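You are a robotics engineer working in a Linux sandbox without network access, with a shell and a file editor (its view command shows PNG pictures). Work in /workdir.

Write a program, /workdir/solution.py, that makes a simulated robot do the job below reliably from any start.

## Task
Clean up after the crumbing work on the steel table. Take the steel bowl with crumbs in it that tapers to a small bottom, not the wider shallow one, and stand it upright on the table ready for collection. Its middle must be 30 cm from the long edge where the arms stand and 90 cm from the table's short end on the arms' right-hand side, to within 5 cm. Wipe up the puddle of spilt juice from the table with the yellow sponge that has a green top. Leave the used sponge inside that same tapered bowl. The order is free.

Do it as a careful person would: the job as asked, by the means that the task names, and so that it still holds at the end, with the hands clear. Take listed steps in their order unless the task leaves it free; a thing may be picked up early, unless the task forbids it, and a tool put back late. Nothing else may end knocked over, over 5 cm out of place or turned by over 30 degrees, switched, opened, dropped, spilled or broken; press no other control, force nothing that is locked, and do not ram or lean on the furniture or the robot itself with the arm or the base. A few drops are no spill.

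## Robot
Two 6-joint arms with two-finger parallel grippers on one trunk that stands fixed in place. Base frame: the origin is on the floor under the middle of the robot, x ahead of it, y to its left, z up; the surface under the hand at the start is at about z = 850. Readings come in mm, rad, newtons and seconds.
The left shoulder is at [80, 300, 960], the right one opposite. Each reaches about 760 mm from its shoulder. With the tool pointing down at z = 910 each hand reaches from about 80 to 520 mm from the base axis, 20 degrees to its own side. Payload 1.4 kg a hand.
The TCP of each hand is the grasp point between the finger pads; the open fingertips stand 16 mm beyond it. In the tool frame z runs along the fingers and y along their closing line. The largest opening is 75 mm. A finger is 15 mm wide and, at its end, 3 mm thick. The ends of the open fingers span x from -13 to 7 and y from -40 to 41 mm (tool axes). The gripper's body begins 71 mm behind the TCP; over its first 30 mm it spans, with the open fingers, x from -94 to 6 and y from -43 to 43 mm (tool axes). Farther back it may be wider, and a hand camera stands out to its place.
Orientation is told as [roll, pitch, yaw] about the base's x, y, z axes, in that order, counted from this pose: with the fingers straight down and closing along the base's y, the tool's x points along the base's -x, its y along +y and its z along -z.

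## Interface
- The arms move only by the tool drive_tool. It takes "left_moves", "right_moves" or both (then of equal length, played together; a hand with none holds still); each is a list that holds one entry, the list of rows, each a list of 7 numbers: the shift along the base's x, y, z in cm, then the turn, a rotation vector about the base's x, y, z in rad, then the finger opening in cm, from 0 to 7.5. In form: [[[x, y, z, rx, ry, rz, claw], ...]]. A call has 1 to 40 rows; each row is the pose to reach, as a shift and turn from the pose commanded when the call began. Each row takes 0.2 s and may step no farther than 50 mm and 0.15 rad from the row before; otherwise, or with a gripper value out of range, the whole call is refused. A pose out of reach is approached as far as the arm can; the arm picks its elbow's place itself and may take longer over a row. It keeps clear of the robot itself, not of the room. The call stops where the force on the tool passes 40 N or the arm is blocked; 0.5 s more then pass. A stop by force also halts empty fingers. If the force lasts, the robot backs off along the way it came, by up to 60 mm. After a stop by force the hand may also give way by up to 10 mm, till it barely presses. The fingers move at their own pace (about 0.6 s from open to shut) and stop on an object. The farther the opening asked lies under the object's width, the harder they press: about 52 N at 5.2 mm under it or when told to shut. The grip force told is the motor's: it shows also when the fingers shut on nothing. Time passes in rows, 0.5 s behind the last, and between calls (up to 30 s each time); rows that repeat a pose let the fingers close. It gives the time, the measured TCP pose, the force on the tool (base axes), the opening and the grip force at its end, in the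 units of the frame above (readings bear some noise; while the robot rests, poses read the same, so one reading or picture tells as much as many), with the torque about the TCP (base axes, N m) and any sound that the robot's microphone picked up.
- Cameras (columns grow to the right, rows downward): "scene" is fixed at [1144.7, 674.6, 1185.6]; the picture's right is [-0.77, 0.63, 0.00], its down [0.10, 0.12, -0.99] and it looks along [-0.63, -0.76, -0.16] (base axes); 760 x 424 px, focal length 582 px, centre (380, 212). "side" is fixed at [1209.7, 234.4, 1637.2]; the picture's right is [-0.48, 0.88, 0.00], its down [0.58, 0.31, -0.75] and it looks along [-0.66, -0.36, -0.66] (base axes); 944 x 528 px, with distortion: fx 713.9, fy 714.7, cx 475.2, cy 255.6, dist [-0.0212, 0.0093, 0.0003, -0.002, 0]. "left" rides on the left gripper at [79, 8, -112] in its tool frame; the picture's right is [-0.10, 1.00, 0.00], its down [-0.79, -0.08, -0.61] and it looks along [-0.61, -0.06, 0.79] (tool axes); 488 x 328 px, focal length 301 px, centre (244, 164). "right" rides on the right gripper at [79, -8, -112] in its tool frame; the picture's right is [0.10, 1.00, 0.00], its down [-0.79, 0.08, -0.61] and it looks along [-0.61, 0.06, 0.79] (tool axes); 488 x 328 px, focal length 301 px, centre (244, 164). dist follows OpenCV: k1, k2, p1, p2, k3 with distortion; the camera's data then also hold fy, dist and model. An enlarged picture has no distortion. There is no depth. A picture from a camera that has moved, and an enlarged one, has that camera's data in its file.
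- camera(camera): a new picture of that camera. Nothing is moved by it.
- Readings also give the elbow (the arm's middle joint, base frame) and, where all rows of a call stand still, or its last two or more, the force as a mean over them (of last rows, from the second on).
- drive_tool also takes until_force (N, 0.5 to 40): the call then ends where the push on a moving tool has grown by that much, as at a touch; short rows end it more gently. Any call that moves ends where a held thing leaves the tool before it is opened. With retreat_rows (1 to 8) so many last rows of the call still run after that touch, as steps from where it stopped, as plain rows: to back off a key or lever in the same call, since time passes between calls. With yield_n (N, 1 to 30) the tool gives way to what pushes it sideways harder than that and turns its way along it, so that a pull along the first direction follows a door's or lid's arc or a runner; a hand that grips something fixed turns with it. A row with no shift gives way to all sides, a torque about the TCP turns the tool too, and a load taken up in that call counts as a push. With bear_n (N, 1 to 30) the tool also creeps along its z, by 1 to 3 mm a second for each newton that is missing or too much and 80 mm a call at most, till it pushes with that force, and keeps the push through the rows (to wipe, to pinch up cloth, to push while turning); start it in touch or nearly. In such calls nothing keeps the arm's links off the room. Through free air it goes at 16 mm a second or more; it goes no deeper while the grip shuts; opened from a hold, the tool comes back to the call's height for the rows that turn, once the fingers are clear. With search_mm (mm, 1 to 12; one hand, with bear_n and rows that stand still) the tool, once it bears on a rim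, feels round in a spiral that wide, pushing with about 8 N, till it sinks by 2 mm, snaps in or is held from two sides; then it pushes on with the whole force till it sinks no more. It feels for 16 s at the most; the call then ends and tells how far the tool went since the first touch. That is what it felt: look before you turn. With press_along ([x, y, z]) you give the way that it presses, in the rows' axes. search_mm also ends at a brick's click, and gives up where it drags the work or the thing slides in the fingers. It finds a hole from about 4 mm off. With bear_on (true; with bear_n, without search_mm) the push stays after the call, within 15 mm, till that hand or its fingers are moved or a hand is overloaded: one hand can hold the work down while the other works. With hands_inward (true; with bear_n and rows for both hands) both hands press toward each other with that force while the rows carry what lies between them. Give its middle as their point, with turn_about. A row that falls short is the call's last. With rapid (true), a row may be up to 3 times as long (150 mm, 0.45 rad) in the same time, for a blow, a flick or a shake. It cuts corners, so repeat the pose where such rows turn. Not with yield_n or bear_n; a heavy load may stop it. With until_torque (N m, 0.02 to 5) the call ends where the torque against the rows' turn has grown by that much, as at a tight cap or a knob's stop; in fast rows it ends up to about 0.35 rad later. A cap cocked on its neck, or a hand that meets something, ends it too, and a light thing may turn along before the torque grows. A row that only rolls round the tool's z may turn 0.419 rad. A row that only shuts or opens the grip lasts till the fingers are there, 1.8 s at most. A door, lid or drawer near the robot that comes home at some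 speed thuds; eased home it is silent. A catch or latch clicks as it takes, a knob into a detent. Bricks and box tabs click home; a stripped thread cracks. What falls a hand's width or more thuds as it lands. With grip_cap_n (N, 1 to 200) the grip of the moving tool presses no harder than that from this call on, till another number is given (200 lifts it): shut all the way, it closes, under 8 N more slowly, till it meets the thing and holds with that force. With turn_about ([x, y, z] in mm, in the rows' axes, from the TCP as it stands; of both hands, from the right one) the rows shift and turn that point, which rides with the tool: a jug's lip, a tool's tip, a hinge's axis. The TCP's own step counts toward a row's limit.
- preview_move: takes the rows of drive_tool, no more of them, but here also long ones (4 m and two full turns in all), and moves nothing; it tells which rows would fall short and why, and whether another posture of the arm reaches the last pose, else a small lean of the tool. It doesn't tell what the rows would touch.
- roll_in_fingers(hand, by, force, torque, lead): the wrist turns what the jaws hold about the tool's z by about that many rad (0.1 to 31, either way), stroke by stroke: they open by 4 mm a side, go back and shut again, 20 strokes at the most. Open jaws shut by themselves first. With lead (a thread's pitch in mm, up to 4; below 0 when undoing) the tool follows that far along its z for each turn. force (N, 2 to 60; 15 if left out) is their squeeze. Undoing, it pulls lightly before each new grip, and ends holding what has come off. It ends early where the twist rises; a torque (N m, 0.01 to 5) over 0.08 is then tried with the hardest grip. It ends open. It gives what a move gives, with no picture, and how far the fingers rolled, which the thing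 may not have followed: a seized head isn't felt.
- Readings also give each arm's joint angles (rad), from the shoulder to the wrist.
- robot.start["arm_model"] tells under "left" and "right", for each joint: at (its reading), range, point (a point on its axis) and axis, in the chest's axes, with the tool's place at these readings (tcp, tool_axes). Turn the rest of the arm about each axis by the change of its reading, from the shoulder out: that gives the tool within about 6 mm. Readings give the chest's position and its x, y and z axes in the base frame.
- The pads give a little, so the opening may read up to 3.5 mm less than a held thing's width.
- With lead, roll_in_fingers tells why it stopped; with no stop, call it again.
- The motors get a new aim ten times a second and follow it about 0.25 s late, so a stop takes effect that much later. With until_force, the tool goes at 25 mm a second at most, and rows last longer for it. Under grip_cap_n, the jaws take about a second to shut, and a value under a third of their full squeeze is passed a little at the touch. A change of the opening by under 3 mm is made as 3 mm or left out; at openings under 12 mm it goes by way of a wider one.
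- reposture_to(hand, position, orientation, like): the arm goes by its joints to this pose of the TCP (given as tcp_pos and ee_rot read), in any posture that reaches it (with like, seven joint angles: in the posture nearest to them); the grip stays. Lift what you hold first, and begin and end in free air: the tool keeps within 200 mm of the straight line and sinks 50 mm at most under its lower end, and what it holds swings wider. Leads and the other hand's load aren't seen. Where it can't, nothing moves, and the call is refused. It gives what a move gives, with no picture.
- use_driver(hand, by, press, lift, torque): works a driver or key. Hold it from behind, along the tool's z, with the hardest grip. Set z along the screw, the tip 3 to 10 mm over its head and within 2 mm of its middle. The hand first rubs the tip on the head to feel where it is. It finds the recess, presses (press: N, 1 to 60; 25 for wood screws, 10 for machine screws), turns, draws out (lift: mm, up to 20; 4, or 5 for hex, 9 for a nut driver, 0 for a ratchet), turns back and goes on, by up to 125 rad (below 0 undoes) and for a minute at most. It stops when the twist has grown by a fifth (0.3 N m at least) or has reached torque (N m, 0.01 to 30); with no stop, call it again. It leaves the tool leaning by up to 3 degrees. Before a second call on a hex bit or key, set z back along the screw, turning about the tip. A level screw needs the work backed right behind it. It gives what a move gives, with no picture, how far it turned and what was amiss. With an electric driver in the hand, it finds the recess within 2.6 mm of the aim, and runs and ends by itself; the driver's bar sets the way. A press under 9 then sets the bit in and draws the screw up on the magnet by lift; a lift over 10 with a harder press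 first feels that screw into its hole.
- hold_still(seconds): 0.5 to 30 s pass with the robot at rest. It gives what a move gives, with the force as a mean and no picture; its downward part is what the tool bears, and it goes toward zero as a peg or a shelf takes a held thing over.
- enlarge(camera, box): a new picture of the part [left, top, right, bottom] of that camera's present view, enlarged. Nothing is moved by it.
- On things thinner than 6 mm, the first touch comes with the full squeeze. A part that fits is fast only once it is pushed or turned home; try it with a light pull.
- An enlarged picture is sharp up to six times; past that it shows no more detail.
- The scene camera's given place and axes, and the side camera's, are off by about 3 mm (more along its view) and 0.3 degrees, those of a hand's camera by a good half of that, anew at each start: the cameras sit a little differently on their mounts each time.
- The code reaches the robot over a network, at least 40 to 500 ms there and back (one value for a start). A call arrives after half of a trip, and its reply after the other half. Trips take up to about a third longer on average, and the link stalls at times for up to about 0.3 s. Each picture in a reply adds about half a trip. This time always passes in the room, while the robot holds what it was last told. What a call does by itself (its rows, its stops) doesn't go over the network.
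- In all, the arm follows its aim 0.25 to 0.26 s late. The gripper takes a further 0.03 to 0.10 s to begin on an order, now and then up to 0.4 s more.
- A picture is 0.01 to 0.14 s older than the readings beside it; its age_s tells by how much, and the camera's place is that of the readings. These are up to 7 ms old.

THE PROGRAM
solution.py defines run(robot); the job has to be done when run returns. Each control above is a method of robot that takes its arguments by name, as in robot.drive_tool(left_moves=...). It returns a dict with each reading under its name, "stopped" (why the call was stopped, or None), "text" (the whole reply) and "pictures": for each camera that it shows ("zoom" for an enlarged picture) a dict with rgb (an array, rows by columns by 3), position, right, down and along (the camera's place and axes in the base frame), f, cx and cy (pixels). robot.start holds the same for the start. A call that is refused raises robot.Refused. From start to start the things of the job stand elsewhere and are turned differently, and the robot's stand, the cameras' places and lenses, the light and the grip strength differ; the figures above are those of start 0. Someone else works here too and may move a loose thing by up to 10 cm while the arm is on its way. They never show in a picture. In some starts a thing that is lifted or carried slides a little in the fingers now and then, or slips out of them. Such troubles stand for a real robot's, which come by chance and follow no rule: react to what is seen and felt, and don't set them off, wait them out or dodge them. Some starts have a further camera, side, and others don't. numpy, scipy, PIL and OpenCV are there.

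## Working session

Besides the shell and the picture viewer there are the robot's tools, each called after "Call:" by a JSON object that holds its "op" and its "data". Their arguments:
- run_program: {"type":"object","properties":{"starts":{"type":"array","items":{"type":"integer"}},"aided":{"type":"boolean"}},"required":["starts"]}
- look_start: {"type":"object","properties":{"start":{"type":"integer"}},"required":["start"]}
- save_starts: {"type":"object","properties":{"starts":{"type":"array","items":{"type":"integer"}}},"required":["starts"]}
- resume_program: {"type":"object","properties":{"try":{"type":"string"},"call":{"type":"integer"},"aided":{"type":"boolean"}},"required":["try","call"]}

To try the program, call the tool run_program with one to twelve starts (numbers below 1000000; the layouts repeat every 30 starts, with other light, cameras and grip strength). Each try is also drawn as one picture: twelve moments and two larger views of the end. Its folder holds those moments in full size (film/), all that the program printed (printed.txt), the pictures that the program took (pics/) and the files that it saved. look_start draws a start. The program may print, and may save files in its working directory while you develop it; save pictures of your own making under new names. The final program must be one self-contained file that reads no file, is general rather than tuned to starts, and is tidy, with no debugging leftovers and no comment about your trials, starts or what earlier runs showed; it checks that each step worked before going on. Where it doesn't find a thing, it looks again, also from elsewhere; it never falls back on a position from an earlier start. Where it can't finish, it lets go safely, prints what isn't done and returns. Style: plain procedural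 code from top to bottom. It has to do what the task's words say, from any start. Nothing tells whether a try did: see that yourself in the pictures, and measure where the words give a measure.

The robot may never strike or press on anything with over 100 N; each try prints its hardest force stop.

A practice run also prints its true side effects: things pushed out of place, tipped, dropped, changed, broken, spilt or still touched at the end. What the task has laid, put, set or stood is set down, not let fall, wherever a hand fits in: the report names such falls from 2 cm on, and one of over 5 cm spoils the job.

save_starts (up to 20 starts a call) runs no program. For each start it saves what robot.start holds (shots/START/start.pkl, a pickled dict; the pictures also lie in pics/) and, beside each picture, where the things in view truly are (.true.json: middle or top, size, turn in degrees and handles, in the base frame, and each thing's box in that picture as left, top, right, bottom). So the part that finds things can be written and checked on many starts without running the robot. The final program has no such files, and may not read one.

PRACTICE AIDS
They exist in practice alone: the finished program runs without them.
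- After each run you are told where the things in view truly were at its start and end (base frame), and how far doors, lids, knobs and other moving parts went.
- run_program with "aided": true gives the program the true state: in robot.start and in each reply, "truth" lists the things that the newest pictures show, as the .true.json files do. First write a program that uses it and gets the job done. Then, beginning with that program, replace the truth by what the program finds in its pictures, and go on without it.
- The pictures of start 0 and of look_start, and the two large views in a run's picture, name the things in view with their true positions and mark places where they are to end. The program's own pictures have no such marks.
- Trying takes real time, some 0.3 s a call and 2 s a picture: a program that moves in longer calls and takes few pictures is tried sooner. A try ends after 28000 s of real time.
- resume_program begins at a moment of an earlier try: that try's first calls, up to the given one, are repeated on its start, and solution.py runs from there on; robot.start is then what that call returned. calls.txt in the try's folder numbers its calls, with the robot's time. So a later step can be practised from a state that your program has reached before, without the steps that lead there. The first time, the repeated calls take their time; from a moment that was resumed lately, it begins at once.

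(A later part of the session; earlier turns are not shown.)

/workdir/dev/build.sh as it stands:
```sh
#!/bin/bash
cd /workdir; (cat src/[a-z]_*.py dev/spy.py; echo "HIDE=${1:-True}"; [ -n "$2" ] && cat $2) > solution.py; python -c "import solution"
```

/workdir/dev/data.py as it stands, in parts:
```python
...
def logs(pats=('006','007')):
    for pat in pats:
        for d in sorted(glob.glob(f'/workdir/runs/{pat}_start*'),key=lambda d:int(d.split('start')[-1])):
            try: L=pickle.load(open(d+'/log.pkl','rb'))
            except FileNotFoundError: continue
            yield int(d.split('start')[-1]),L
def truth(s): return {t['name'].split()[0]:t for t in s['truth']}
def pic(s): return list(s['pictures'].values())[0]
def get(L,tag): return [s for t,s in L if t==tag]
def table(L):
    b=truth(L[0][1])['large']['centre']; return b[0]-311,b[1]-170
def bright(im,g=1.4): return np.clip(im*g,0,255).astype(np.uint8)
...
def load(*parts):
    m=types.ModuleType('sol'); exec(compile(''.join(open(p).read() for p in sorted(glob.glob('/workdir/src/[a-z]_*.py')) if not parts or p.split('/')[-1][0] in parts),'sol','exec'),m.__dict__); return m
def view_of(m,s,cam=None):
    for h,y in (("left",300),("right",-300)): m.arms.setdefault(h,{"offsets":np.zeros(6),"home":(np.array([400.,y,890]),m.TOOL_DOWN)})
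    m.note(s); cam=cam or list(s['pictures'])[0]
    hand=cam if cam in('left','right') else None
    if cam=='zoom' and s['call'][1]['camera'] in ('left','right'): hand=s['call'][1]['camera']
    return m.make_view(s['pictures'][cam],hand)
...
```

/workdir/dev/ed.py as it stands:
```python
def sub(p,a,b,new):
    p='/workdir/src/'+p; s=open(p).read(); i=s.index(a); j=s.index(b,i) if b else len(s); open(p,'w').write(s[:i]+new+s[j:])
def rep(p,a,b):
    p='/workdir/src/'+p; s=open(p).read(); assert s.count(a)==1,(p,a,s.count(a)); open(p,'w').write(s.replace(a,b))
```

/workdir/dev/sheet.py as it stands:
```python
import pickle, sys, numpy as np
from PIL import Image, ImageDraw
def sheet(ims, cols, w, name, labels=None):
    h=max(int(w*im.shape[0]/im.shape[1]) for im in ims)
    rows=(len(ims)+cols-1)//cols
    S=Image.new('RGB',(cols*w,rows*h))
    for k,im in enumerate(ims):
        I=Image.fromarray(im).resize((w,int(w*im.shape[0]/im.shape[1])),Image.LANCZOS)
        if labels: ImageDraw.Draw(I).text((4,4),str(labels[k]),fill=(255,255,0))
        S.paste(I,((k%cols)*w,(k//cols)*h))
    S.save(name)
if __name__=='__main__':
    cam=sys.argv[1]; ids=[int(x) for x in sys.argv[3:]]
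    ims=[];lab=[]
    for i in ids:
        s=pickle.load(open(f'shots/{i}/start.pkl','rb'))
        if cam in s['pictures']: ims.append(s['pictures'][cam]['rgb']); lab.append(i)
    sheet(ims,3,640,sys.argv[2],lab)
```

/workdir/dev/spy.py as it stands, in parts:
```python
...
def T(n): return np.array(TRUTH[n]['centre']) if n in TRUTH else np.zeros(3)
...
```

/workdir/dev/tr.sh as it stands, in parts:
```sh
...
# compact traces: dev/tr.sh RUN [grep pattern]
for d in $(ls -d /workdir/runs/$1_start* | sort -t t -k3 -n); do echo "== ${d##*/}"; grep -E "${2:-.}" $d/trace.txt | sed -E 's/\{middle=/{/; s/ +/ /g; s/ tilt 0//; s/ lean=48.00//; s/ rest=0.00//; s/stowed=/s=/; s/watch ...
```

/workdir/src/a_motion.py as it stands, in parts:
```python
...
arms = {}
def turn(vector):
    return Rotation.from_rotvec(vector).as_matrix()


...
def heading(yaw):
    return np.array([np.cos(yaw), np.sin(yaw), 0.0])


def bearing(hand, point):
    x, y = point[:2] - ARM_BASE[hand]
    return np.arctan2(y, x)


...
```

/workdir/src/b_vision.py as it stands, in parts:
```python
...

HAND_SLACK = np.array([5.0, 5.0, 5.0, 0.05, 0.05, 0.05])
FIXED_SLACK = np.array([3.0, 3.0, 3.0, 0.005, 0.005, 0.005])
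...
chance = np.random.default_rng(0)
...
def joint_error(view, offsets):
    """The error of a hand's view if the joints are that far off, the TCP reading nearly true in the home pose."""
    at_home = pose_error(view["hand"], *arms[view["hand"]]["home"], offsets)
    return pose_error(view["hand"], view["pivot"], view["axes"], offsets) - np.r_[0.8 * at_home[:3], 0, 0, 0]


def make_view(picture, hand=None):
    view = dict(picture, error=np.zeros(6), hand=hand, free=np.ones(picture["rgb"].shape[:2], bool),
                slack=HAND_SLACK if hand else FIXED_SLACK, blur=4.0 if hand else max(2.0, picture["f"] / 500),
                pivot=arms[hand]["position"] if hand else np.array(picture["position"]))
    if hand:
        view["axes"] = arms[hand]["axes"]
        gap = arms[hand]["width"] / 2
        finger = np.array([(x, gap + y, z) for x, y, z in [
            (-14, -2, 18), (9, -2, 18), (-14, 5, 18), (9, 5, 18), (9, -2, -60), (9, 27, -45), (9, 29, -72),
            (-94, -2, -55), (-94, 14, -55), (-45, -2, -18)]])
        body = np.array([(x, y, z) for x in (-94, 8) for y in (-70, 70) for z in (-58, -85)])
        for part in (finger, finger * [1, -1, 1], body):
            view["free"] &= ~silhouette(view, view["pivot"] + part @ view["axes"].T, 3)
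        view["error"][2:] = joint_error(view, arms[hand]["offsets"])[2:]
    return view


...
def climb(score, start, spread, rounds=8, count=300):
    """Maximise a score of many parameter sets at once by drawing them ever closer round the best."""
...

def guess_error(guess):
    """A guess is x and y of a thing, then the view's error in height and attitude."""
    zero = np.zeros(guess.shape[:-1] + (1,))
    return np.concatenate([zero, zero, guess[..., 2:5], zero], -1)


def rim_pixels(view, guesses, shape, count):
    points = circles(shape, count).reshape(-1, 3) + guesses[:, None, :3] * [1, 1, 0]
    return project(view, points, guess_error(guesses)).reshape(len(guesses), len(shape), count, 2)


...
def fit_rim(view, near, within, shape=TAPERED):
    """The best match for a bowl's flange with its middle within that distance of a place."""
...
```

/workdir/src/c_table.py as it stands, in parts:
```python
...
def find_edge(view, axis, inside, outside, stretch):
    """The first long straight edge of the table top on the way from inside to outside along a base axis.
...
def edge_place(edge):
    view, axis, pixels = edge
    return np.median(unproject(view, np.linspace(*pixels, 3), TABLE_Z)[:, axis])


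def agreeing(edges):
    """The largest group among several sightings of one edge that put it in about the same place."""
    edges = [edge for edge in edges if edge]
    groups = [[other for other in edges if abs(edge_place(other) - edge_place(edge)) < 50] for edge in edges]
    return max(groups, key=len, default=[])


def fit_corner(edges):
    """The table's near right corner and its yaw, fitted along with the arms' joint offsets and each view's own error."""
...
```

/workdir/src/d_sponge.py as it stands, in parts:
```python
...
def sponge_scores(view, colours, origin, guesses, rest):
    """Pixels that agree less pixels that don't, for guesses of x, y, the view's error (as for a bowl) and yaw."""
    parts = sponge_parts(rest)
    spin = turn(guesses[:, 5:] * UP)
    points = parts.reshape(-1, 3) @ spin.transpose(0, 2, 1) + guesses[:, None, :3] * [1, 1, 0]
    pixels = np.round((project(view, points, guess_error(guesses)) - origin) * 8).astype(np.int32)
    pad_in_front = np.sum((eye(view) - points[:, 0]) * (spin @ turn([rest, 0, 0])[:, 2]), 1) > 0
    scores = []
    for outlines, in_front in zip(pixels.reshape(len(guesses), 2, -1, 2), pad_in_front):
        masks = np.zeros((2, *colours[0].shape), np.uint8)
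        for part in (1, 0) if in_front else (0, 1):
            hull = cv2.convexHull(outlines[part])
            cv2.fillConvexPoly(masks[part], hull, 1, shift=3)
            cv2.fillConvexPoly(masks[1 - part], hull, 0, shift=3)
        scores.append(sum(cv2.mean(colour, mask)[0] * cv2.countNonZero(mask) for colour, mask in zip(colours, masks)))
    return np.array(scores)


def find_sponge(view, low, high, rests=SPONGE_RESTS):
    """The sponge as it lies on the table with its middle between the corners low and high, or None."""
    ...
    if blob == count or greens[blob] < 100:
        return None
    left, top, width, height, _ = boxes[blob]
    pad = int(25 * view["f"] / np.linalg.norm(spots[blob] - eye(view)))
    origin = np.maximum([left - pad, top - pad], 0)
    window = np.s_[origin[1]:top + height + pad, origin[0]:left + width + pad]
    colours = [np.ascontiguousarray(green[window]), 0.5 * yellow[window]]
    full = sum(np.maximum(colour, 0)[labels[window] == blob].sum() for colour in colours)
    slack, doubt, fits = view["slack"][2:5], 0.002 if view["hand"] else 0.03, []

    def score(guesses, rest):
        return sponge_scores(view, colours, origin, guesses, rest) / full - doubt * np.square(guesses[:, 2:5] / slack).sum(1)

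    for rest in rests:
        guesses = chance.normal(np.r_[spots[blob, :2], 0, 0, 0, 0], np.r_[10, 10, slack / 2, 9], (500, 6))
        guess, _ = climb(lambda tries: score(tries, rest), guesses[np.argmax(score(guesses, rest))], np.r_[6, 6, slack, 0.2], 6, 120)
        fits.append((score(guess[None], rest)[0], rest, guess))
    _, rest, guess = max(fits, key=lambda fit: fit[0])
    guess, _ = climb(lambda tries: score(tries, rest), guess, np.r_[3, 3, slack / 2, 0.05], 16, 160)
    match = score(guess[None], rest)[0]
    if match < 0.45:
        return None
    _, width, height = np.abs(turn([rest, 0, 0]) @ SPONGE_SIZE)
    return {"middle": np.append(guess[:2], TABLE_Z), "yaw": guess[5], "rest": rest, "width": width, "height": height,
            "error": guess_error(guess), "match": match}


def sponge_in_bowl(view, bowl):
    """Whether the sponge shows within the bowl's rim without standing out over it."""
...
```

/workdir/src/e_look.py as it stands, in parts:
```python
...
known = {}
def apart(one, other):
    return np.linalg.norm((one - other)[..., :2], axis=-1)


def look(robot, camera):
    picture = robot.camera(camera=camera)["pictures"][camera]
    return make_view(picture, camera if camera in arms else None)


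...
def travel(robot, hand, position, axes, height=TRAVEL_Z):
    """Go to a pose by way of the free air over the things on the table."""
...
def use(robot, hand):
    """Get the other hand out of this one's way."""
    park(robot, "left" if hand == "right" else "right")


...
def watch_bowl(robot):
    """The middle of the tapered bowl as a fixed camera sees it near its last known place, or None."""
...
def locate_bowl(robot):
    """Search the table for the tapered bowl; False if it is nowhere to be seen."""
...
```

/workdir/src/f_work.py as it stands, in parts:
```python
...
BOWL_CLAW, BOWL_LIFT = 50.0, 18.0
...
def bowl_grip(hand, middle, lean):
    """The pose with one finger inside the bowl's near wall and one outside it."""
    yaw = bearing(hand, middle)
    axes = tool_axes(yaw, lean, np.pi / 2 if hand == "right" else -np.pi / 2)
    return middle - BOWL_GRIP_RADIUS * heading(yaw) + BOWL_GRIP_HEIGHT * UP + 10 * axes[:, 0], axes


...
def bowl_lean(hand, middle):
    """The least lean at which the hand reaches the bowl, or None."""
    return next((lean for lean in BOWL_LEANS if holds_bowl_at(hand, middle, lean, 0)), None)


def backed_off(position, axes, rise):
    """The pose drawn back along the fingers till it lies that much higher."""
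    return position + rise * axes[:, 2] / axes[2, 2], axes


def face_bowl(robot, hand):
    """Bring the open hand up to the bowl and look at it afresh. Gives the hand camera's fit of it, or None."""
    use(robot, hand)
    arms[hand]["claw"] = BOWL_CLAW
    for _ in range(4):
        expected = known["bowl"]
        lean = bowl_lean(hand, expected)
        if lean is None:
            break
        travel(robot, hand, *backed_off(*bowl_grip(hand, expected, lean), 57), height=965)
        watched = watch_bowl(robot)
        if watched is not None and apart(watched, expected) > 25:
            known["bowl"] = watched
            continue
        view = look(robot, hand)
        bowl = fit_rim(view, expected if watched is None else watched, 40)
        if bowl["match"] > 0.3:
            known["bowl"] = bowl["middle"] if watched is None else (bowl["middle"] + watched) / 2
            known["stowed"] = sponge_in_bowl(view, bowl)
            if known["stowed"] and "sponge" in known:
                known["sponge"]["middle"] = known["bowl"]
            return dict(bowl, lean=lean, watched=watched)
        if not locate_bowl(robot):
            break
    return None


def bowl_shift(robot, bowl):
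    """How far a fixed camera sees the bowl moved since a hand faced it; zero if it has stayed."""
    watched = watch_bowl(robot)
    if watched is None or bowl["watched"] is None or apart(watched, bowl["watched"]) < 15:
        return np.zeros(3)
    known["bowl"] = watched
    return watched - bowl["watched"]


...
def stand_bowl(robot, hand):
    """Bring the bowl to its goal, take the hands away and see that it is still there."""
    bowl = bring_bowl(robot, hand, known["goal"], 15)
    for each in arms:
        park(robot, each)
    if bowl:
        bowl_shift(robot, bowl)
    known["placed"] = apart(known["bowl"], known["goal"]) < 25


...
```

View /workdir/view/a.png

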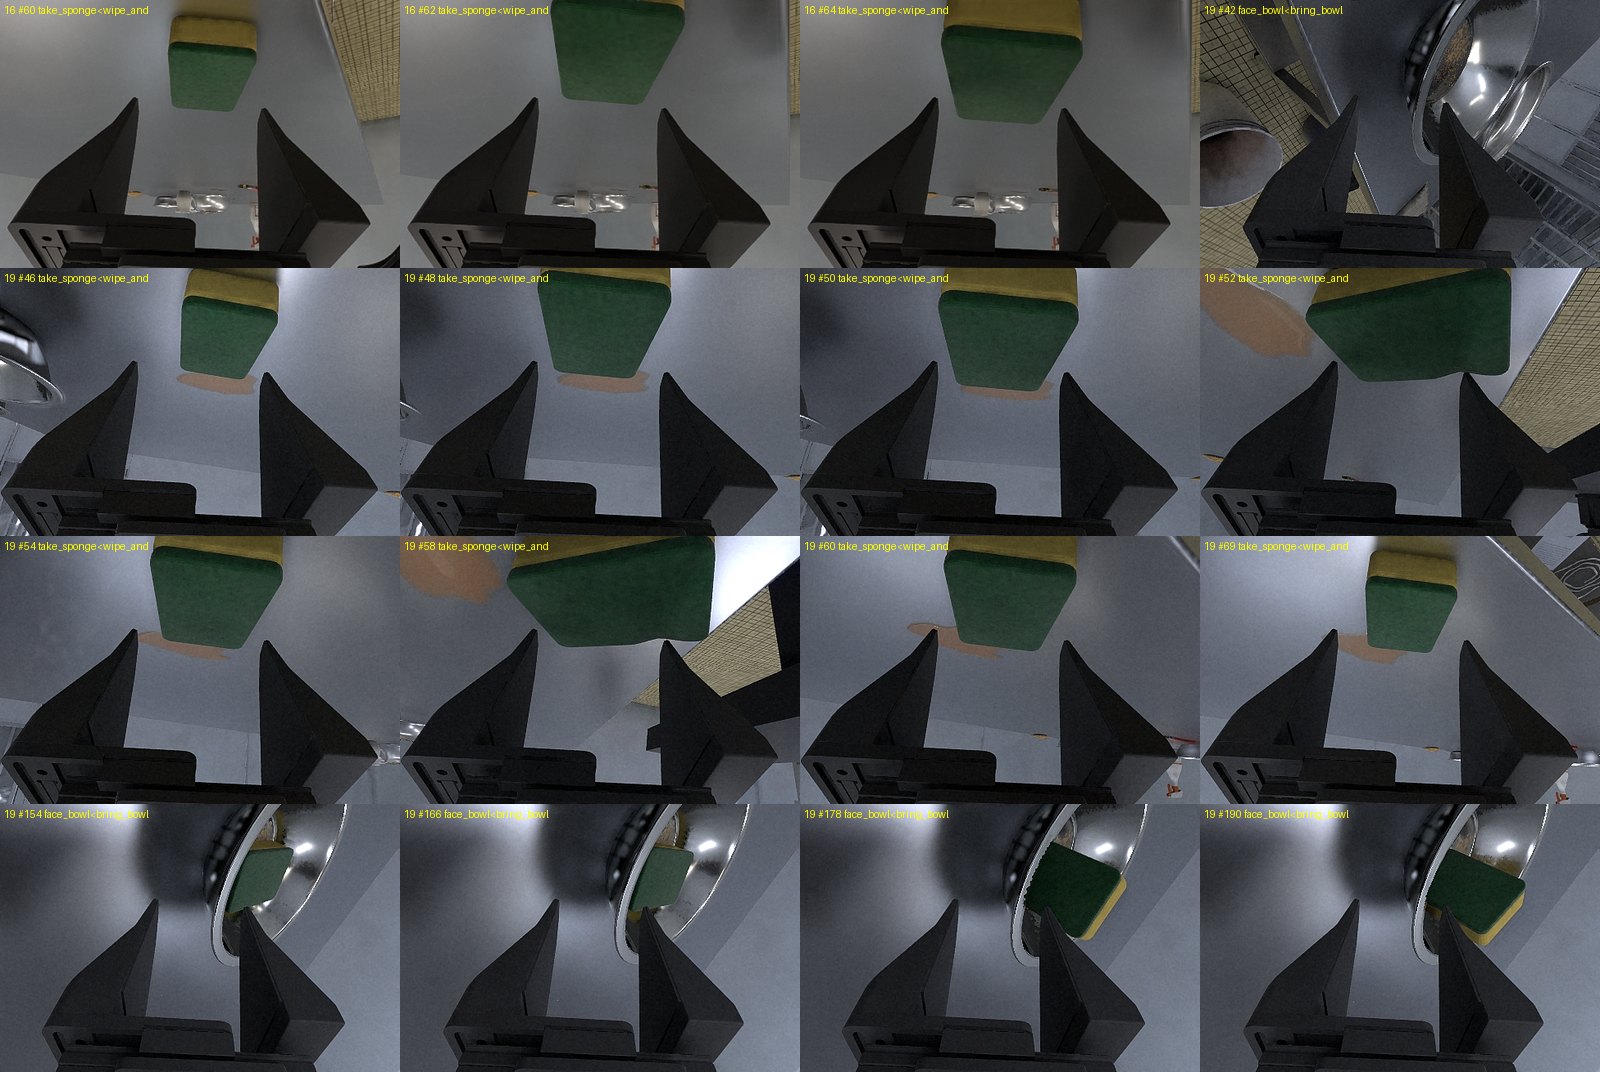

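```bash
cd /workdir/dev && cat >> data.py <<'E'
def calibrate(m,L):
    m.arms.clear(); view_of(m,L[0][1],'left')
    for a in m.arms.values(): a['home']=(a['position'],a['axes'])
    E,R=table(L); ed=[]; ends=[]
    for tag,s in L:
        if tag.startswith('measure_table') or tag in ('park','scene','corner1','corner2'):
            v=view_of(m,s); y=v['pivot'][1]
            if not v['hand']: ed.append(m.find_edge(v,0,480,170,(-600,550)))
            elif y>-500: ed.append(m.find_edge(v,0,480,170,y+np.array([-200,200])))
            else: ends.append(m.find_edge(v,1,y+150,y-300,(E+10,E+420)))
    ed=m.agreeing(ed); ends=m.agreeing(ends)
    ed+=[m.find_edge(e[0],0,E+70,E-70,m.edge_place(e)+np.array([20,300])) for e in ends]
    return m.fit_corner(ends+[e for e in ed if e])
E
cat > mkviews.py <<'E'
from data import *
m=load(); B=[];S=[]
for st,L in logs(sys.argv[1:]):
    calibrate(m,L)
    for tag,s in L:
        cam=list(s['pictures'])[0]
        if cam in('left','right') and tag!='start':
            v=view_of(m,s); v['error']=m.joint_error(v,m.arms[cam]['offsets']); T=truth(s)
            if tag.startswith('face_bowl') or tag=='bpre': B.append((st,s.get('n'),v,np.array(T['tapered']['centre'])))
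            if tag.startswith(('take_sponge','sponge_between')) or tag in('sview','spre'): S.append((st,s.get('n'),v,T['sponge'],tag))
pickle.dump((B,S),open('/tmp/views.pkl','wb')); print(len(B),len(S))
E
python mkviews.py 009 010 011
python - <<'E'
from ed import *
rep('b_vision.py','view["error"][2:] = joint_error(view, arms[hand]["offsets"])[2:]','view["error"] = joint_error(view, arms[hand]["offsets"])')
sub('b_vision.py','def guess_error','def rim_pixels','''def guess_error(view, guess):
    """A guess is x and y of a thing, then what is to be added to the view's error in height and attitude."""
    zero = np.zeros(guess.shape[:-1] + (1,))
    return view["error"] + np.concatenate([zero, zero, guess[..., 2:5], zero], -1)


''')
for p in ('b_vision.py','d_sponge.py'):
    s=open('../src/'+p).read().replace('guess_error(guess','guess_error(view, guess'); open('../src/'+p,'w').write(s)
rep('b_vision.py','[5.0, 5.0, 5.0, 0.05, 0.05, 0.05]','[5.0, 5.0, 5.0, 0.025, 0.025, 0.025]')
E
cat > t_face3.py <<'E'
from data import *
m=load(); rng=np.random.default_rng(1); B,S=pickle.load(open('/tmp/views.pkl','rb'))
slack=eval(sys.argv[1]); D=[]
for st,n,v,t in B:
    v['slack']=np.array(slack); f=m.fit_rim(v,t+rng.uniform(-10,10,3),40)
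    d=(f['middle']-t)@m.turn([0,0,m.bearing(v['hand'],t)]); D.append(np.r_[d[:2],(f['error']-v['error'])[2],np.degrees(f['error']-v['error'])[3:5],f['match']*100])
    if np.linalg.norm(d[:2])>12: print(st,n,v['hand'],D[-1],v['error'][:3])
D=np.array(D); print(len(D),D.mean(0),D.std(0),D[:,5].min())
E
python t_face3.py "[5,5,5,.025,.025,.025]" & python t_face3.py "[3,3,3,.015,.015,.015]" > /tmp/o2; wait; cat /tmp/o2
```

```text
119 96
3 35 right [-4.3 11.3  0.1 -0.2 -1.2 42.1] [ 0.8  0.2 -2.2]
18 90 right [10.5 -6.2  1.8  0.5  0.2 49.2] [-2.7  5.8 22. ]
119 [ 0.5 -0.1  1.1 -0.3 -0.4 45.3] [3.2 4.1 2.7 0.6 0.6 4.7] 32.716059967048224
12 75 left [12.7  4.4 -3.3  0.7  0.7 47.6] [-4.  -3.2  5. ]
119 [ 0.4  0.   1.  -0.2 -0.3 44.6] [3.2 4.3 1.9 0.5 0.4 5.1] 32.402028727515045
```

```bash
cd /workdir/dev && python - <<'E'
from ed import *
rep('b_vision.py','[5.0, 5.0, 5.0, 0.025, 0.025, 0.025]','[4.0, 4.0, 4.0, 0.02, 0.02, 0.02]')
E
cat > t_face4.py <<'E'
from data import *
m=load(); rng=np.random.default_rng(1); B,S=pickle.load(open('/tmp/views.pkl','rb')); D=[]
for st,n,v,t in B:
    v['slack']=m.HAND_SLACK; f=m.fit_rim(v,t+rng.uniform(75,110)*m.heading(rng.uniform(0,6.3)),40)
    if m.apart(f['middle'],t)>15: D.append(f['match'])
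print(np.percentile(D,[10,50,90,97,100])*100)
E
cat > t_sp2.py <<'E'
from data import *
m=load(); rng=np.random.default_rng(1); B,S=pickle.load(open('/tmp/views.pkl','rb')); D=[]; t0=time.time(); N=int(sys.argv[1])
part=int(sys.argv[2]) if len(sys.argv)>2 else None
if part is not None: S=S[part::2]
for st,n,v,T,tag in S:
    v['slack']=m.HAND_SLACK; t=np.array(T['centre']); c=np.array(T['corners'])[:,:2]; e=max((c[1]-c[0],c[2]-c[1]),key=np.linalg.norm); y0=np.arctan2(e[1],e[0])
    for k in range(N):
        f=m.find_sponge(v,t[:2]-130,t[:2]+130)
        if not f: print(st,n,tag[:12],None); continue
        d=(f['middle']-t)@m.turn([0,0,y0]); dy=np.degrees((f['yaw']-y0+np.pi/2)%np.pi-np.pi/2)
        r=np.r_[d[:2],dy,(f['error']-v['error'])[2],np.degrees(f['error']-v['error'])[3:5],f['match']*100]
        if np.linalg.norm(d[:2])>13 or abs(dy)>8 or f['rest'] or f['match']<.88: print(st,n,tag[:12],v['hand'],r,f['rest'])
        else: D.append(r)
D=np.array(D); print(len(D),D.mean(0),D.std(0),D[:,6].min(),(time.time()-t0)/N/len(S))
E
python t_face4.py & python t_sp2.py 2; wait
```

```text
[10.3 19.6 28.8 31.5 33.9]
12 50 sponge_betwe right [ 1.2  1.3  0.3 -0.8  0.1 -2.6 86.9] 0.0
12 50 sponge_betwe right [ 1.3  1.5 -0.1 -1.   0.1 -2.4 87. ] 0.0
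15 50 sponge_betwe right [ 7.9 -5.2 58.  -4.6  1.9  1.  77.9] 0.0
15 50 sponge_betwe right [-7.4 -0.9 87.   7.9 -0.8  1.7 78.2] 0.0
16 52 sponge_betwe left [ 15.5  11.2 -24.1  -9.7  -0.1  -2.9  81.1] 0.0
16 79 sponge_betwe right [-1.4 -4.5 -0.5  0.2  1.  -1.8 85. ] 0.0
16 79 sponge_betwe right [-1.4 -4.4 -0.7  0.2  1.1 -1.7 85. ] 0.0
19 114 sponge_betwe right [  6.1 -10.3  71.7   2.9   1.1   1.5  75.8] 0.0
184 [-1.8  0.5 -0.2  0.7  0.4 -0.8 97.9] [4.1 3.7 0.9 2.1 0.6 0.7 1.3] 90.3534197761587 0.47043436020612717
```

```bash
cd /workdir/dev && python - <<'E'
from ed import *
sub('d_sponge.py','    slack, doubt, fits =','    _, width, height =','''    slack, doubt = view["slack"][2:5], 0.002 if view["hand"] else 0.03

    def score(guesses, rest):
        return sponge_scores(view, colours, origin, guesses, rest) / full - doubt * np.square(guesses[:, 2:5] / slack).sum(1)

    def refine(guess, rest, spread, rounds):
        guess, _ = climb(lambda tries: score(tries, rest), guess, spread, rounds, 140)
        return score(guess[None], rest)[0], rest, guess

    fits = []
    for _ in range(4):
        rough = []
        for rest in rests:
            guesses = chance.normal(np.r_[spots[blob, :2], 0, 0, 0, 0], np.r_[10, 10, slack / 2, 9], (500, 6))
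            rough.append(refine(guesses[np.argmax(score(guesses, rest))], rest, np.r_[6, 6, slack, 0.2], 6))
        _, rest, guess = max(rough, key=lambda fit: fit[0])
        fits.append(refine(guess, rest, np.r_[3, 3, slack / 2, 0.05], 16))
        if fits[-1][0] > 0.9:
            break
    match, rest, guess = max(fits, key=lambda fit: fit[0])
    if match < 0.45:
        return None
''')
sub('f_work.py','def face_bowl','def bowl_shift','''def face_bowl(robot, hand):
    """Bring the open hand up to the bowl and look at it afresh. Gives the hand camera's fit of it, or None."""
    use(robot, hand)
    arms[hand]["claw"] = BOWL_CLAW
    just_located = False
    for _ in range(4):
        expected = known["bowl"]
        lean = bowl_lean(hand, expected)
        if lean is None:
            break
        travel(robot, hand, *backed_off(*bowl_grip(hand, expected, lean), 57), height=965)
        watched = watch_bowl(robot)
        if watched is not None and apart(watched, expected) > 25:
            known["bowl"] = watched
            continue
        view = look(robot, hand)
        bowl = fit_rim(view, expected if watched is None else watched, 40 if watched is None else 25)
        if bowl["match"] > (0.36 if watched is None and not just_located else 0.27):
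            known["bowl"] = bowl["middle"] if watched is None else (bowl["middle"] + watched) / 2
            known["stowed"] = sponge_in_bowl(view, bowl)
            if known["stowed"] and "sponge" in known:
                known["sponge"]["middle"] = known["bowl"]
            return dict(bowl, lean=lean, watched=watched)
        just_located = locate_bowl(robot)
        if not just_located:
            break
    return None


''')
rep('f_work.py','known["goal"], 15)','known["goal"], 18)')
E
python t_sp2.py 2 0 > /tmp/o2 & python t_sp2.py 2 1; wait; cat /tmp/o2
cat > half.py <<'E'

_wipe=wipe; _n=[0]
def wipe(robot,hand):
    _n[0]+=1
    if _n[0]==1:
        j=known['juice']; y=(j@turn([0,0,bearing(hand,j.mean(0))]))[:,1]; known['juice']=j[y>y.max()-25]
    return _wipe(robot,hand)
E
cd ..; dev/build.sh True dev/half.py
```

```text
12 50 sponge_betwe right [ 1.2  1.5 -0.1 -0.9  0.1 -2.5 87. ] 0.0
12 50 sponge_betwe right [ 1.4  1.5  0.  -1.   0.1 -2.4 87. ] 0.0
15 50 sponge_betwe right [ 8.8 -5.  57.4 -5.2  2.   0.9 77.9] 0.0
93 [-1.9  0.4 -0.2  0.5  0.4 -0.8 97.8] [4.1 3.7 1.  2.1 0.7 0.8 1.5] 90.30870298318231 0.6118886669476827
16 79 sponge_betwe right [-1.3 -4.3 -0.7  0.2  1.1 -1.7 85. ] 0.0
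16 79 sponge_betwe right [-1.4 -4.3 -0.7  0.2  1.1 -1.7 85. ] 0.0
94 [-1.5  0.5 -0.2  0.7  0.4 -0.8 98. ] [4.  3.7 0.9 2.2 0.6 0.7 1.1] 91.27654114906181 0.5873087147871653
```

Call:
{"op": "run_program", "data": {"starts": [19,0,11,4], "aided": true}}

```text
start 19: the program ran to its end; ended at 352 s after 197 calls; force stops 0; side effects: none; picture: runs/012_start19/film.png
truly, at the start (base frame, mm): tapered steel bowl middle [651.0, -230.0, 880.0], turned -30.0 degrees; steel table top [930.0, 50.0, 850.0], turned -90.0 degrees; sponge middle [404.0, -160.0, 866.0]; large shallow steel bowl middle [641.0, -630.0, 875.0], turned -90.0 degrees; wiping rag middle [400.0, -720.0, 855.0], its own corners [[365.0, -792.0, 852.0], [336.0, -774.0, 851.0], [331.0, -749.0, 860.0], [409.0, -797.0, 851.0]], 30% lying open
truly, at the end (base frame, mm): tapered steel bowl middle [639.0, 69.0, 880.0], turned -11.0 degrees; steel table top [930.0, 50.0, 850.0], turned -90.0 degrees; sponge middle [642.0, 71.0, 868.0]; wiping rag middle [400.0, -720.0, 855.0], its own corners [[365.0, -792.0, 852.0], [336.0, -774.0, 851.0], [331.0, -749.0, 860.0], [409.0, -797.0, 851.0]], 30% lying open; large shallow steel bowl middle [641.0, -630.0, 875.0], turned -90.0 degrees
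Not done: wiping up the puddle cpu 85s stops 0

start 0: the program ran to its end; ended at 392 s after 203 calls; force stops 0; side effects: none; picture: runs/012_start0/film.png
truly, at the start (base frame, mm): tapered steel bowl middle [721.0, -169.0, 880.0], turned -132.0 degrees; sponge middle [431.0, 92.0, 866.0]; wiping rag middle [450.0, -670.0, 855.0], its own corners [[415.0, -742.0, 852.0], [386.0, -724.0, 851.0], [381.0, -699.0, 860.0], [459.0, -747.0, 851.0]], 30% lying open; large shallow steel bowl middle [691.0, -580.0, 875.0], turned -90.0 degrees
truly, at the end (base frame, mm): tapered steel bowl middle [659.0, 149.0, 880.0], turned -109.0 degrees; sponge middle [665.0, 143.0, 868.0]; wiping rag middle [450.0, -670.0, 855.0], its own corners [[415.0, -742.0, 852.0], [386.0, -724.0, 851.0], [381.0, -699.0, 860.0], [459.0, -747.0, 851.0]], 30% lying open
Not done: wiping up the puddle cpu 90s stops 0

start 11: the program ran to its end; ended at 508 s after 231 calls; force stops 0; side effects: none; picture: runs/012_start11/film.png
truly, at the start (base frame, mm): tapered steel bowl middle [659.0, -177.0, 880.0], turned 70.0 degrees; steel table top [930.0, 100.0, 850.0], turned -90.0 degrees; sponge middle [402.0, 57.0, 866.0]; wiping rag middle [400.0, -670.0, 855.0], its own corners [[365.0, -742.0, 852.0], [336.0, -724.0, 851.0], [331.0, -699.0, 860.0], [409.0, -747.0, 851.0]], 30% lying open; large shallow steel bowl middle [641.0, -580.0, 875.0], turned -90.0 degrees
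truly, at the end (base frame, mm): tapered steel bowl middle [627.0, 159.0, 880.0], turned 95.0 degrees; steel table top [930.0, 100.0, 850.0], turned -90.0 degrees; sponge middle [634.0, 157.0, 868.0]; wiping rag middle [400.0, -670.0, 855.0], its own corners [[365.0, -742.0, 852.0], [336.0, -724.0, 851.0], [331.0, -699.0, 860.0], [409.0, -747.0, 851.0]], 30% lying open; large shallow steel bowl middle [641.0, -580.0, 875.0], turned -90.0 degrees
Not done: wiping up the puddle cpu 76s stops 0

start 4: the program ran to its end; ended at 378 s after 206 calls; force stops 0; side effects: none; picture: runs/012_start4/film.png
truly, at the start (base frame, mm): tapered steel bowl middle [671.0, -230.0, 880.0], turned -90.0 degrees; steel table top [930.0, 50.0, 850.0], turned -90.0 degrees; sponge middle [434.0, 36.0, 866.0]; large shallow steel bowl middle [641.0, -630.0, 875.0], turned -90.0 degrees; wiping rag middle [400.0, -720.0, 855.0], its own corners [[365.0, -792.0, 852.0], [336.0, -774.0, 851.0], [331.0, -749.0, 860.0], [409.0, -797.0, 851.0]], 30% lying open
truly, at the end (base frame, mm): tapered steel bowl middle [634.0, 84.0, 880.0], turned -70.0 degrees; steel table top [930.0, 50.0, 850.0], turned -90.0 degrees; sponge middle [647.0, 91.0, 874.0]; wiping rag middle [400.0, -720.0, 855.0], its own corners [[365.0, -792.0, 852.0], [336.0, -774.0, 851.0], [331.0, -749.0, 860.0], [409.0, -797.0, 851.0]], 30% lying open; large shallow steel bowl middle [641.0, -630.0, 875.0], turned -90.0 degrees
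Not done: wiping up the puddle cpu 94s stops 0
```

```bash
cd /workdir && for s in 19 4; do sed -E 's/\{middle=/{/; s/ +/ /g; s/ tilt 0//; s/ lean=48.00//; s/ rest=0.00//; s/stowed=/s=/; s/watched=/w=/; s/error=/e=/; s/match=/m=/' runs/012_start$s/trace.txt | grep -v 'choose\|shift' | sed -n '9,24p;$p' | cut -c1-200;  sed -E 's/ +/ /g' runs/012_start$s/trace.txt | tail -7 | cut -c1-220; done; cd dev; python - <<'E'
from data import *
m=load(); ims=[];lab=[]
for st,L in logs(['012']):
    k=[i for i,(t,s) in enumerate(L) if 'wet_points' in t][1]
    for t,s in [L[k]]+[x for x in L[k:] if x[0].startswith(('take_sponge','sponge_bet'))][:3]:
            ims.append(bright(pic(s)['rgb'],1.2)); lab.append(f"{st} #{s['n']} {t[:20]}")
sheet(ims,4,400,'/workdir/view/a.png',lab)
E
```

```text
44 t64 wet_points right 1369pts@[ 529.4 -143.9] true [ 527. -148.]
52 t73 sponge_between_fingers right True 
53 t77 take_sponge right True sponge={[ 401.6 -158.4] yaw=-723.83 e=[-10.7 -4.6 2. ] m=0.98} true [ 405. -160. 866.]
56 t81 set_sponge_at right True 
59 t94 wipe right True 
67 t108 wet_points right 294pts@[ 539.8 -171.4] true [ 527. -148.]
70 t114 face_bowl right {[ 467.1 -431.9] e=[-19.3 0.2 4.5] m=0.42 w=[ 468.4 -427.4]} bowl=[ 467.7 -429.6] s=True true [ 470. -425.]
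73 t116 face_bowl right {[ 468.6 -434.2] e=[-16.5 0.8 4.7] m=0.40 w=[ 469.4 -423.3]} bowl=[ 469. -428.8] s=True true [ 470. -425.]
75 t123 wet_points right 272pts@[ 540.1 -170.2] true [ 527. -148.]
83 t137 sponge_between_fingers right False 
85 t140 take_sponge right False sponge={[ 471. -421.9] yaw=-18.78 e=[-12.8 -0.8 4.1] m=0.90} true [ 472. -419. 868.]
88 t145 face_bowl right {[ 468. -434.4] e=[-17. 0.7 4.6] m=0.41 w=[ 468.5 -428.3]} bowl=[ 468.3 -431.4] s=True true [ 470. -425.]
90 t152 wet_points right 270pts@[ 540.2 -171.3] true [ 527. -148.]
98 t166 sponge_between_fingers right False 
100 t169 take_sponge right False sponge={[ 471.8 -420.8] yaw=-18.60 e=[-12.5 -0.5 4. ] m=0.90} true [ 472. -419. 868.]
103 t174 face_bowl right {[ 468.2 -434. ] e=[-16.9 0.7 4.7] m=0.41 w=[ 468.4 -426.9]} bowl=[ 468.3 -430.4] s=True true [ 470. -425.]
Not done: wiping up the puddle
173 t313 sponge_between_fingers right False 
175 t317 take_sponge right False sponge={middle=[ 471.6 -420.7] yaw=-18.87 rest=0.00 error=[-13.4 -0.5 4. ] match=0.90} true [ 472. -419. 868.]
178 t321 face_bowl right {middle=[ 468.4 -433.8] error=[-16.7 0.7 4.7] match=0.41 lean=48.00 watched=[ 468. -428.]} bowl=[ 468.2 -430.9] stowed=True true [ 470. -425.] tilt 0
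189 t339 bear_along right True miss [1. 0.7 1.1] sag [ 0. -1.1 -1.1 -4.9 1. 0. ] w11.2
195 t346 face_bowl right {middle=[635.1 72.6] error=[-21. -5.1 2.7] match=0.49 lean=48.00 watched=[640.8 71.7]} bowl=[638. 72.1] stowed=True true [639. 69.] tilt 0
197 t352 bowl_shift [0. 0. 0.] true [639. 69.] tilt 0
Not done: wiping up the puddle
48 t66 face_bowl right {[ 610.4 -374.8] e=[-7.9 4.2 4.6] m=0.42 w=[ 609.3 -379.3]} bowl=[ 609.9 -377. ] s=False true [ 611. -373.]
50 t73 wet_points right 1251pts@[ 526. -144.4] true [ 527. -148.]
58 t83 sponge_between_fingers right True 
59 t88 take_sponge right True sponge={[435.5 44.3] yaw=762.30 e=[-9.2 -1.1 4.1] m=0.98} true [434. 39. 867.]
62 t93 set_sponge_at right True 
65 t106 wipe right True 
77 t125 wet_points right 577pts@[ 536. -171.2] true [ 527. -148.]
80 t130 face_bowl right {[ 606.7 -373.4] e=[-13.2 3. 4.2] m=0.44 w=[ 608.6 -380.2]} bowl=[ 607.7 -376.8] s=True true [ 611. -373.]
83 t133 face_bowl right {[ 608.7 -376.3] e=[-10.7 4.2 4.3] m=0.42 w=[ 608.5 -379.8]} bowl=[ 608.6 -378. ] s=True true [ 611. -373.]
85 t139 wet_points right 500pts@[ 535.6 -167.9] true [ 527. -148.]
93 t154 sponge_between_fingers right False 
95 t158 take_sponge right False sponge={[ 620.3 -363.6] yaw=-7.71 e=[-12.6 2.7 4.2] m=0.80} true [ 614. -364. 869.]
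98 t162 face_bowl right {[ 608.3 -375.6] e=[-11.6 4. 4.2] m=0.44 w=[ 608.6 -379.7]} bowl=[ 608.4 -377.6] s=True true [ 611. -373.]
100 t169 wet_points right 533pts@[ 535.6 -169.3] true [ 527. -148.]
108 t185 sponge_between_fingers right False 
110 t188 take_sponge right False sponge={[ 619.5 -363.3] yaw=-7.73 e=[-12. 2.8 3.8] m=0.87} true [ 614. -364. 869.]
Not done: wiping up the puddle
183 t341 sponge_between_fingers right False 
185 t344 take_sponge right False sponge={middle=[ 619.5 -363.4] yaw=-7.51 rest=0.00 error=[-11.8 3. 3.9] match=0.87} true [ 614. -364. 869.]
188 t349 face_bowl right {middle=[ 608.3 -375.9] error=[-11.2 4. 4.3] match=0.42 lean=48.00 watched=[ 608.6 -379.5]} bowl=[ 608.5 -377.7] stowed=True true [ 611. -373.] tilt 0
198 t365 bear_along right True miss [0.8 1.1 1. ] sag [ 0. -1.2 -1.3 -4.5 1. 0. ] w10.3
204 t372 face_bowl right {middle=[632.2 86.1] error=[-11.7 -0.6 4.9] match=0.43 lean=48.00 watched=[638. 84.9]} bowl=[635.1 85.5] stowed=True true [634. 84.] tilt 0
206 t378 bowl_shift [0. 0. 0.] true [634. 84.] tilt 0
Not done: wiping up the puddle
```

View /workdir/view/a.png

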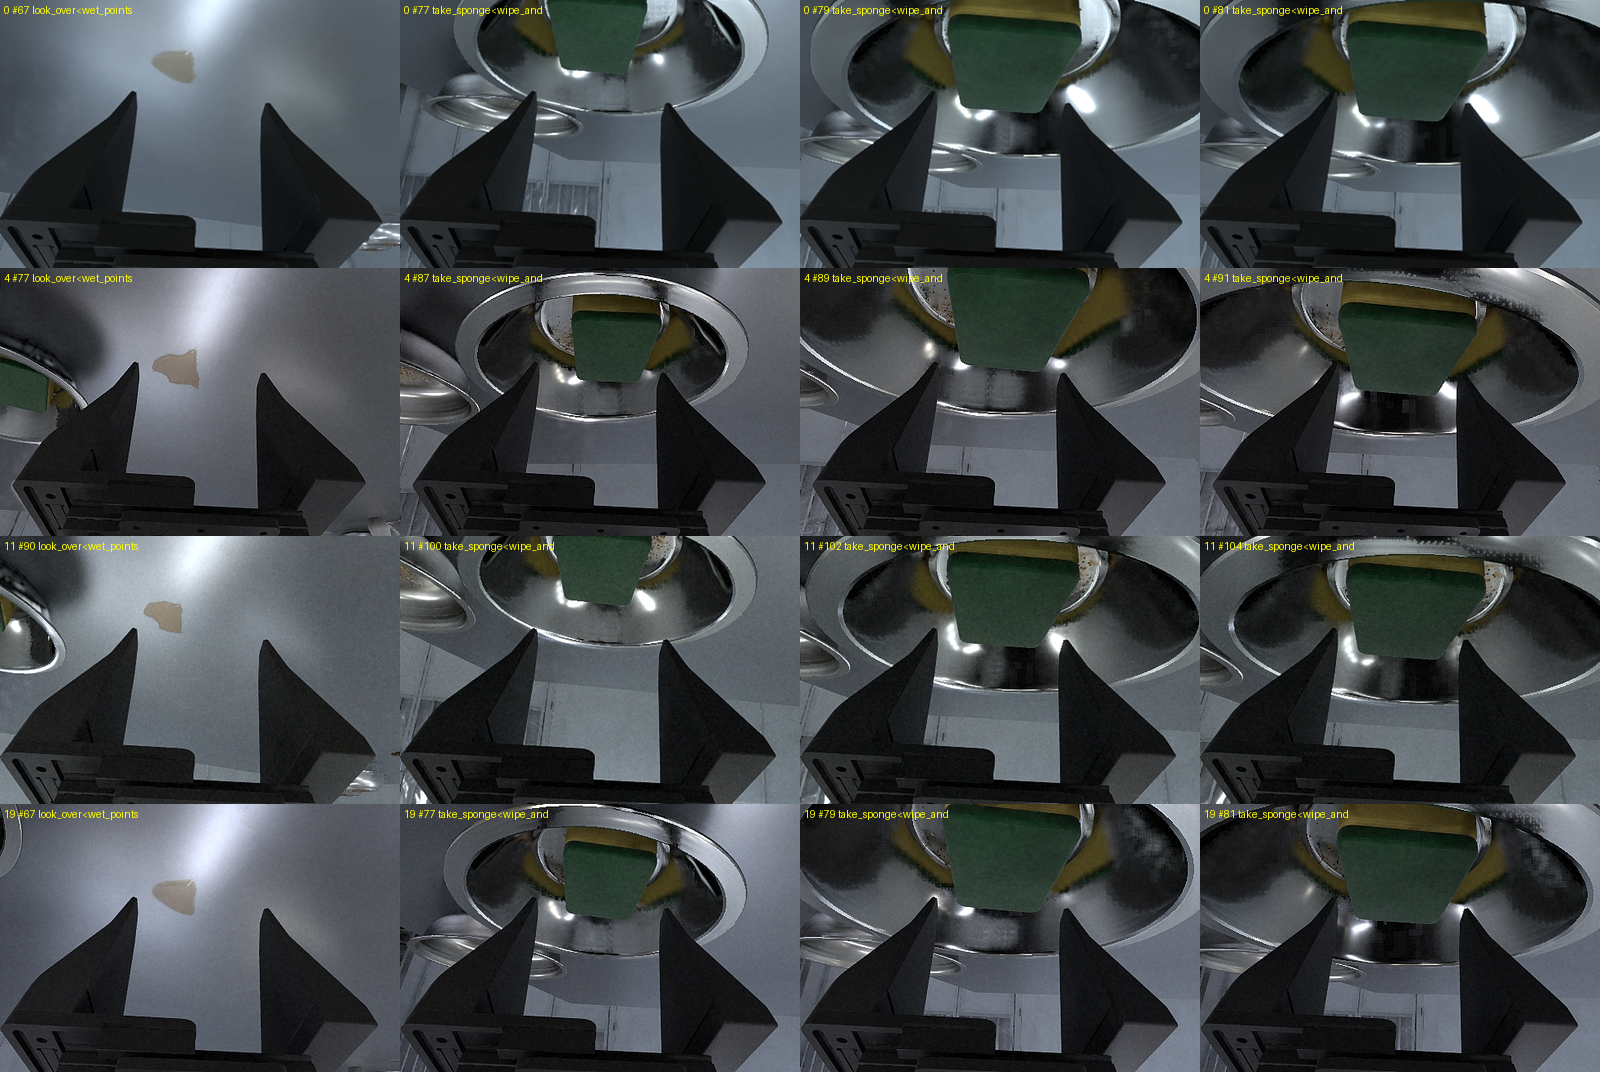

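```bash
cd /workdir; ls; ls src dev runs | head -120; wc -l src/*.py
```

```text
dev
pics
runs
shots
solution.py
src
start0
view
dev:
__pycache__
build.sh
collect.py
collect2.py
data.py
ed.py
exp1.py
fr.py
half.py
kin.py
lib.py
mkviews.py
ov.py
pics.py
sheet.py
spy.py
summ.py
t_cal.py
t_cal2.py
t_cal3.py
t_cal4.py
t_cal5.py
t_cal6.py
t_clut.py
t_col.py
t_edge.py
t_face.py
t_face2.py
t_face3.py
t_face4.py
t_juice.py
t_plan.py
t_rim.py
t_rim2.py
t_sh.py
t_sh2.py
t_sh3.py
t_sp.py
t_sp2.py
tr.sh
v_tag.py

runs:
002_start1
003_start1
004_start1
005_start1
005_start2
005_start3
006_start0
006_start1
006_start2
006_start3
006_start4
006_start5
007_start10
007_start11
007_start12
007_start13
007_start14
007_start15
007_start16
007_start17
007_start6
007_start7
007_start8
007_start9
008_start3
009_start0
009_start1
009_start2
009_start3
010_start10
010_start11
010_start4
010_start5
010_start6
010_start7
010_start8
010_start9
011_start12
011_start13
011_start14
011_start15
011_start16
011_start17
011_start18
011_start19
012_start0
012_start11
012_start19
012_start4

src:
a_motion.py
b_vision.py
c_table.py
d_sponge.py
e_look.py
f_work.py
  154 src/a_motion.py
  177 src/b_vision.py
   60 src/c_table.py
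  133 src/d_sponge.py
  213 src/e_look.py
  388 src/f_work.py
 1125 total
```

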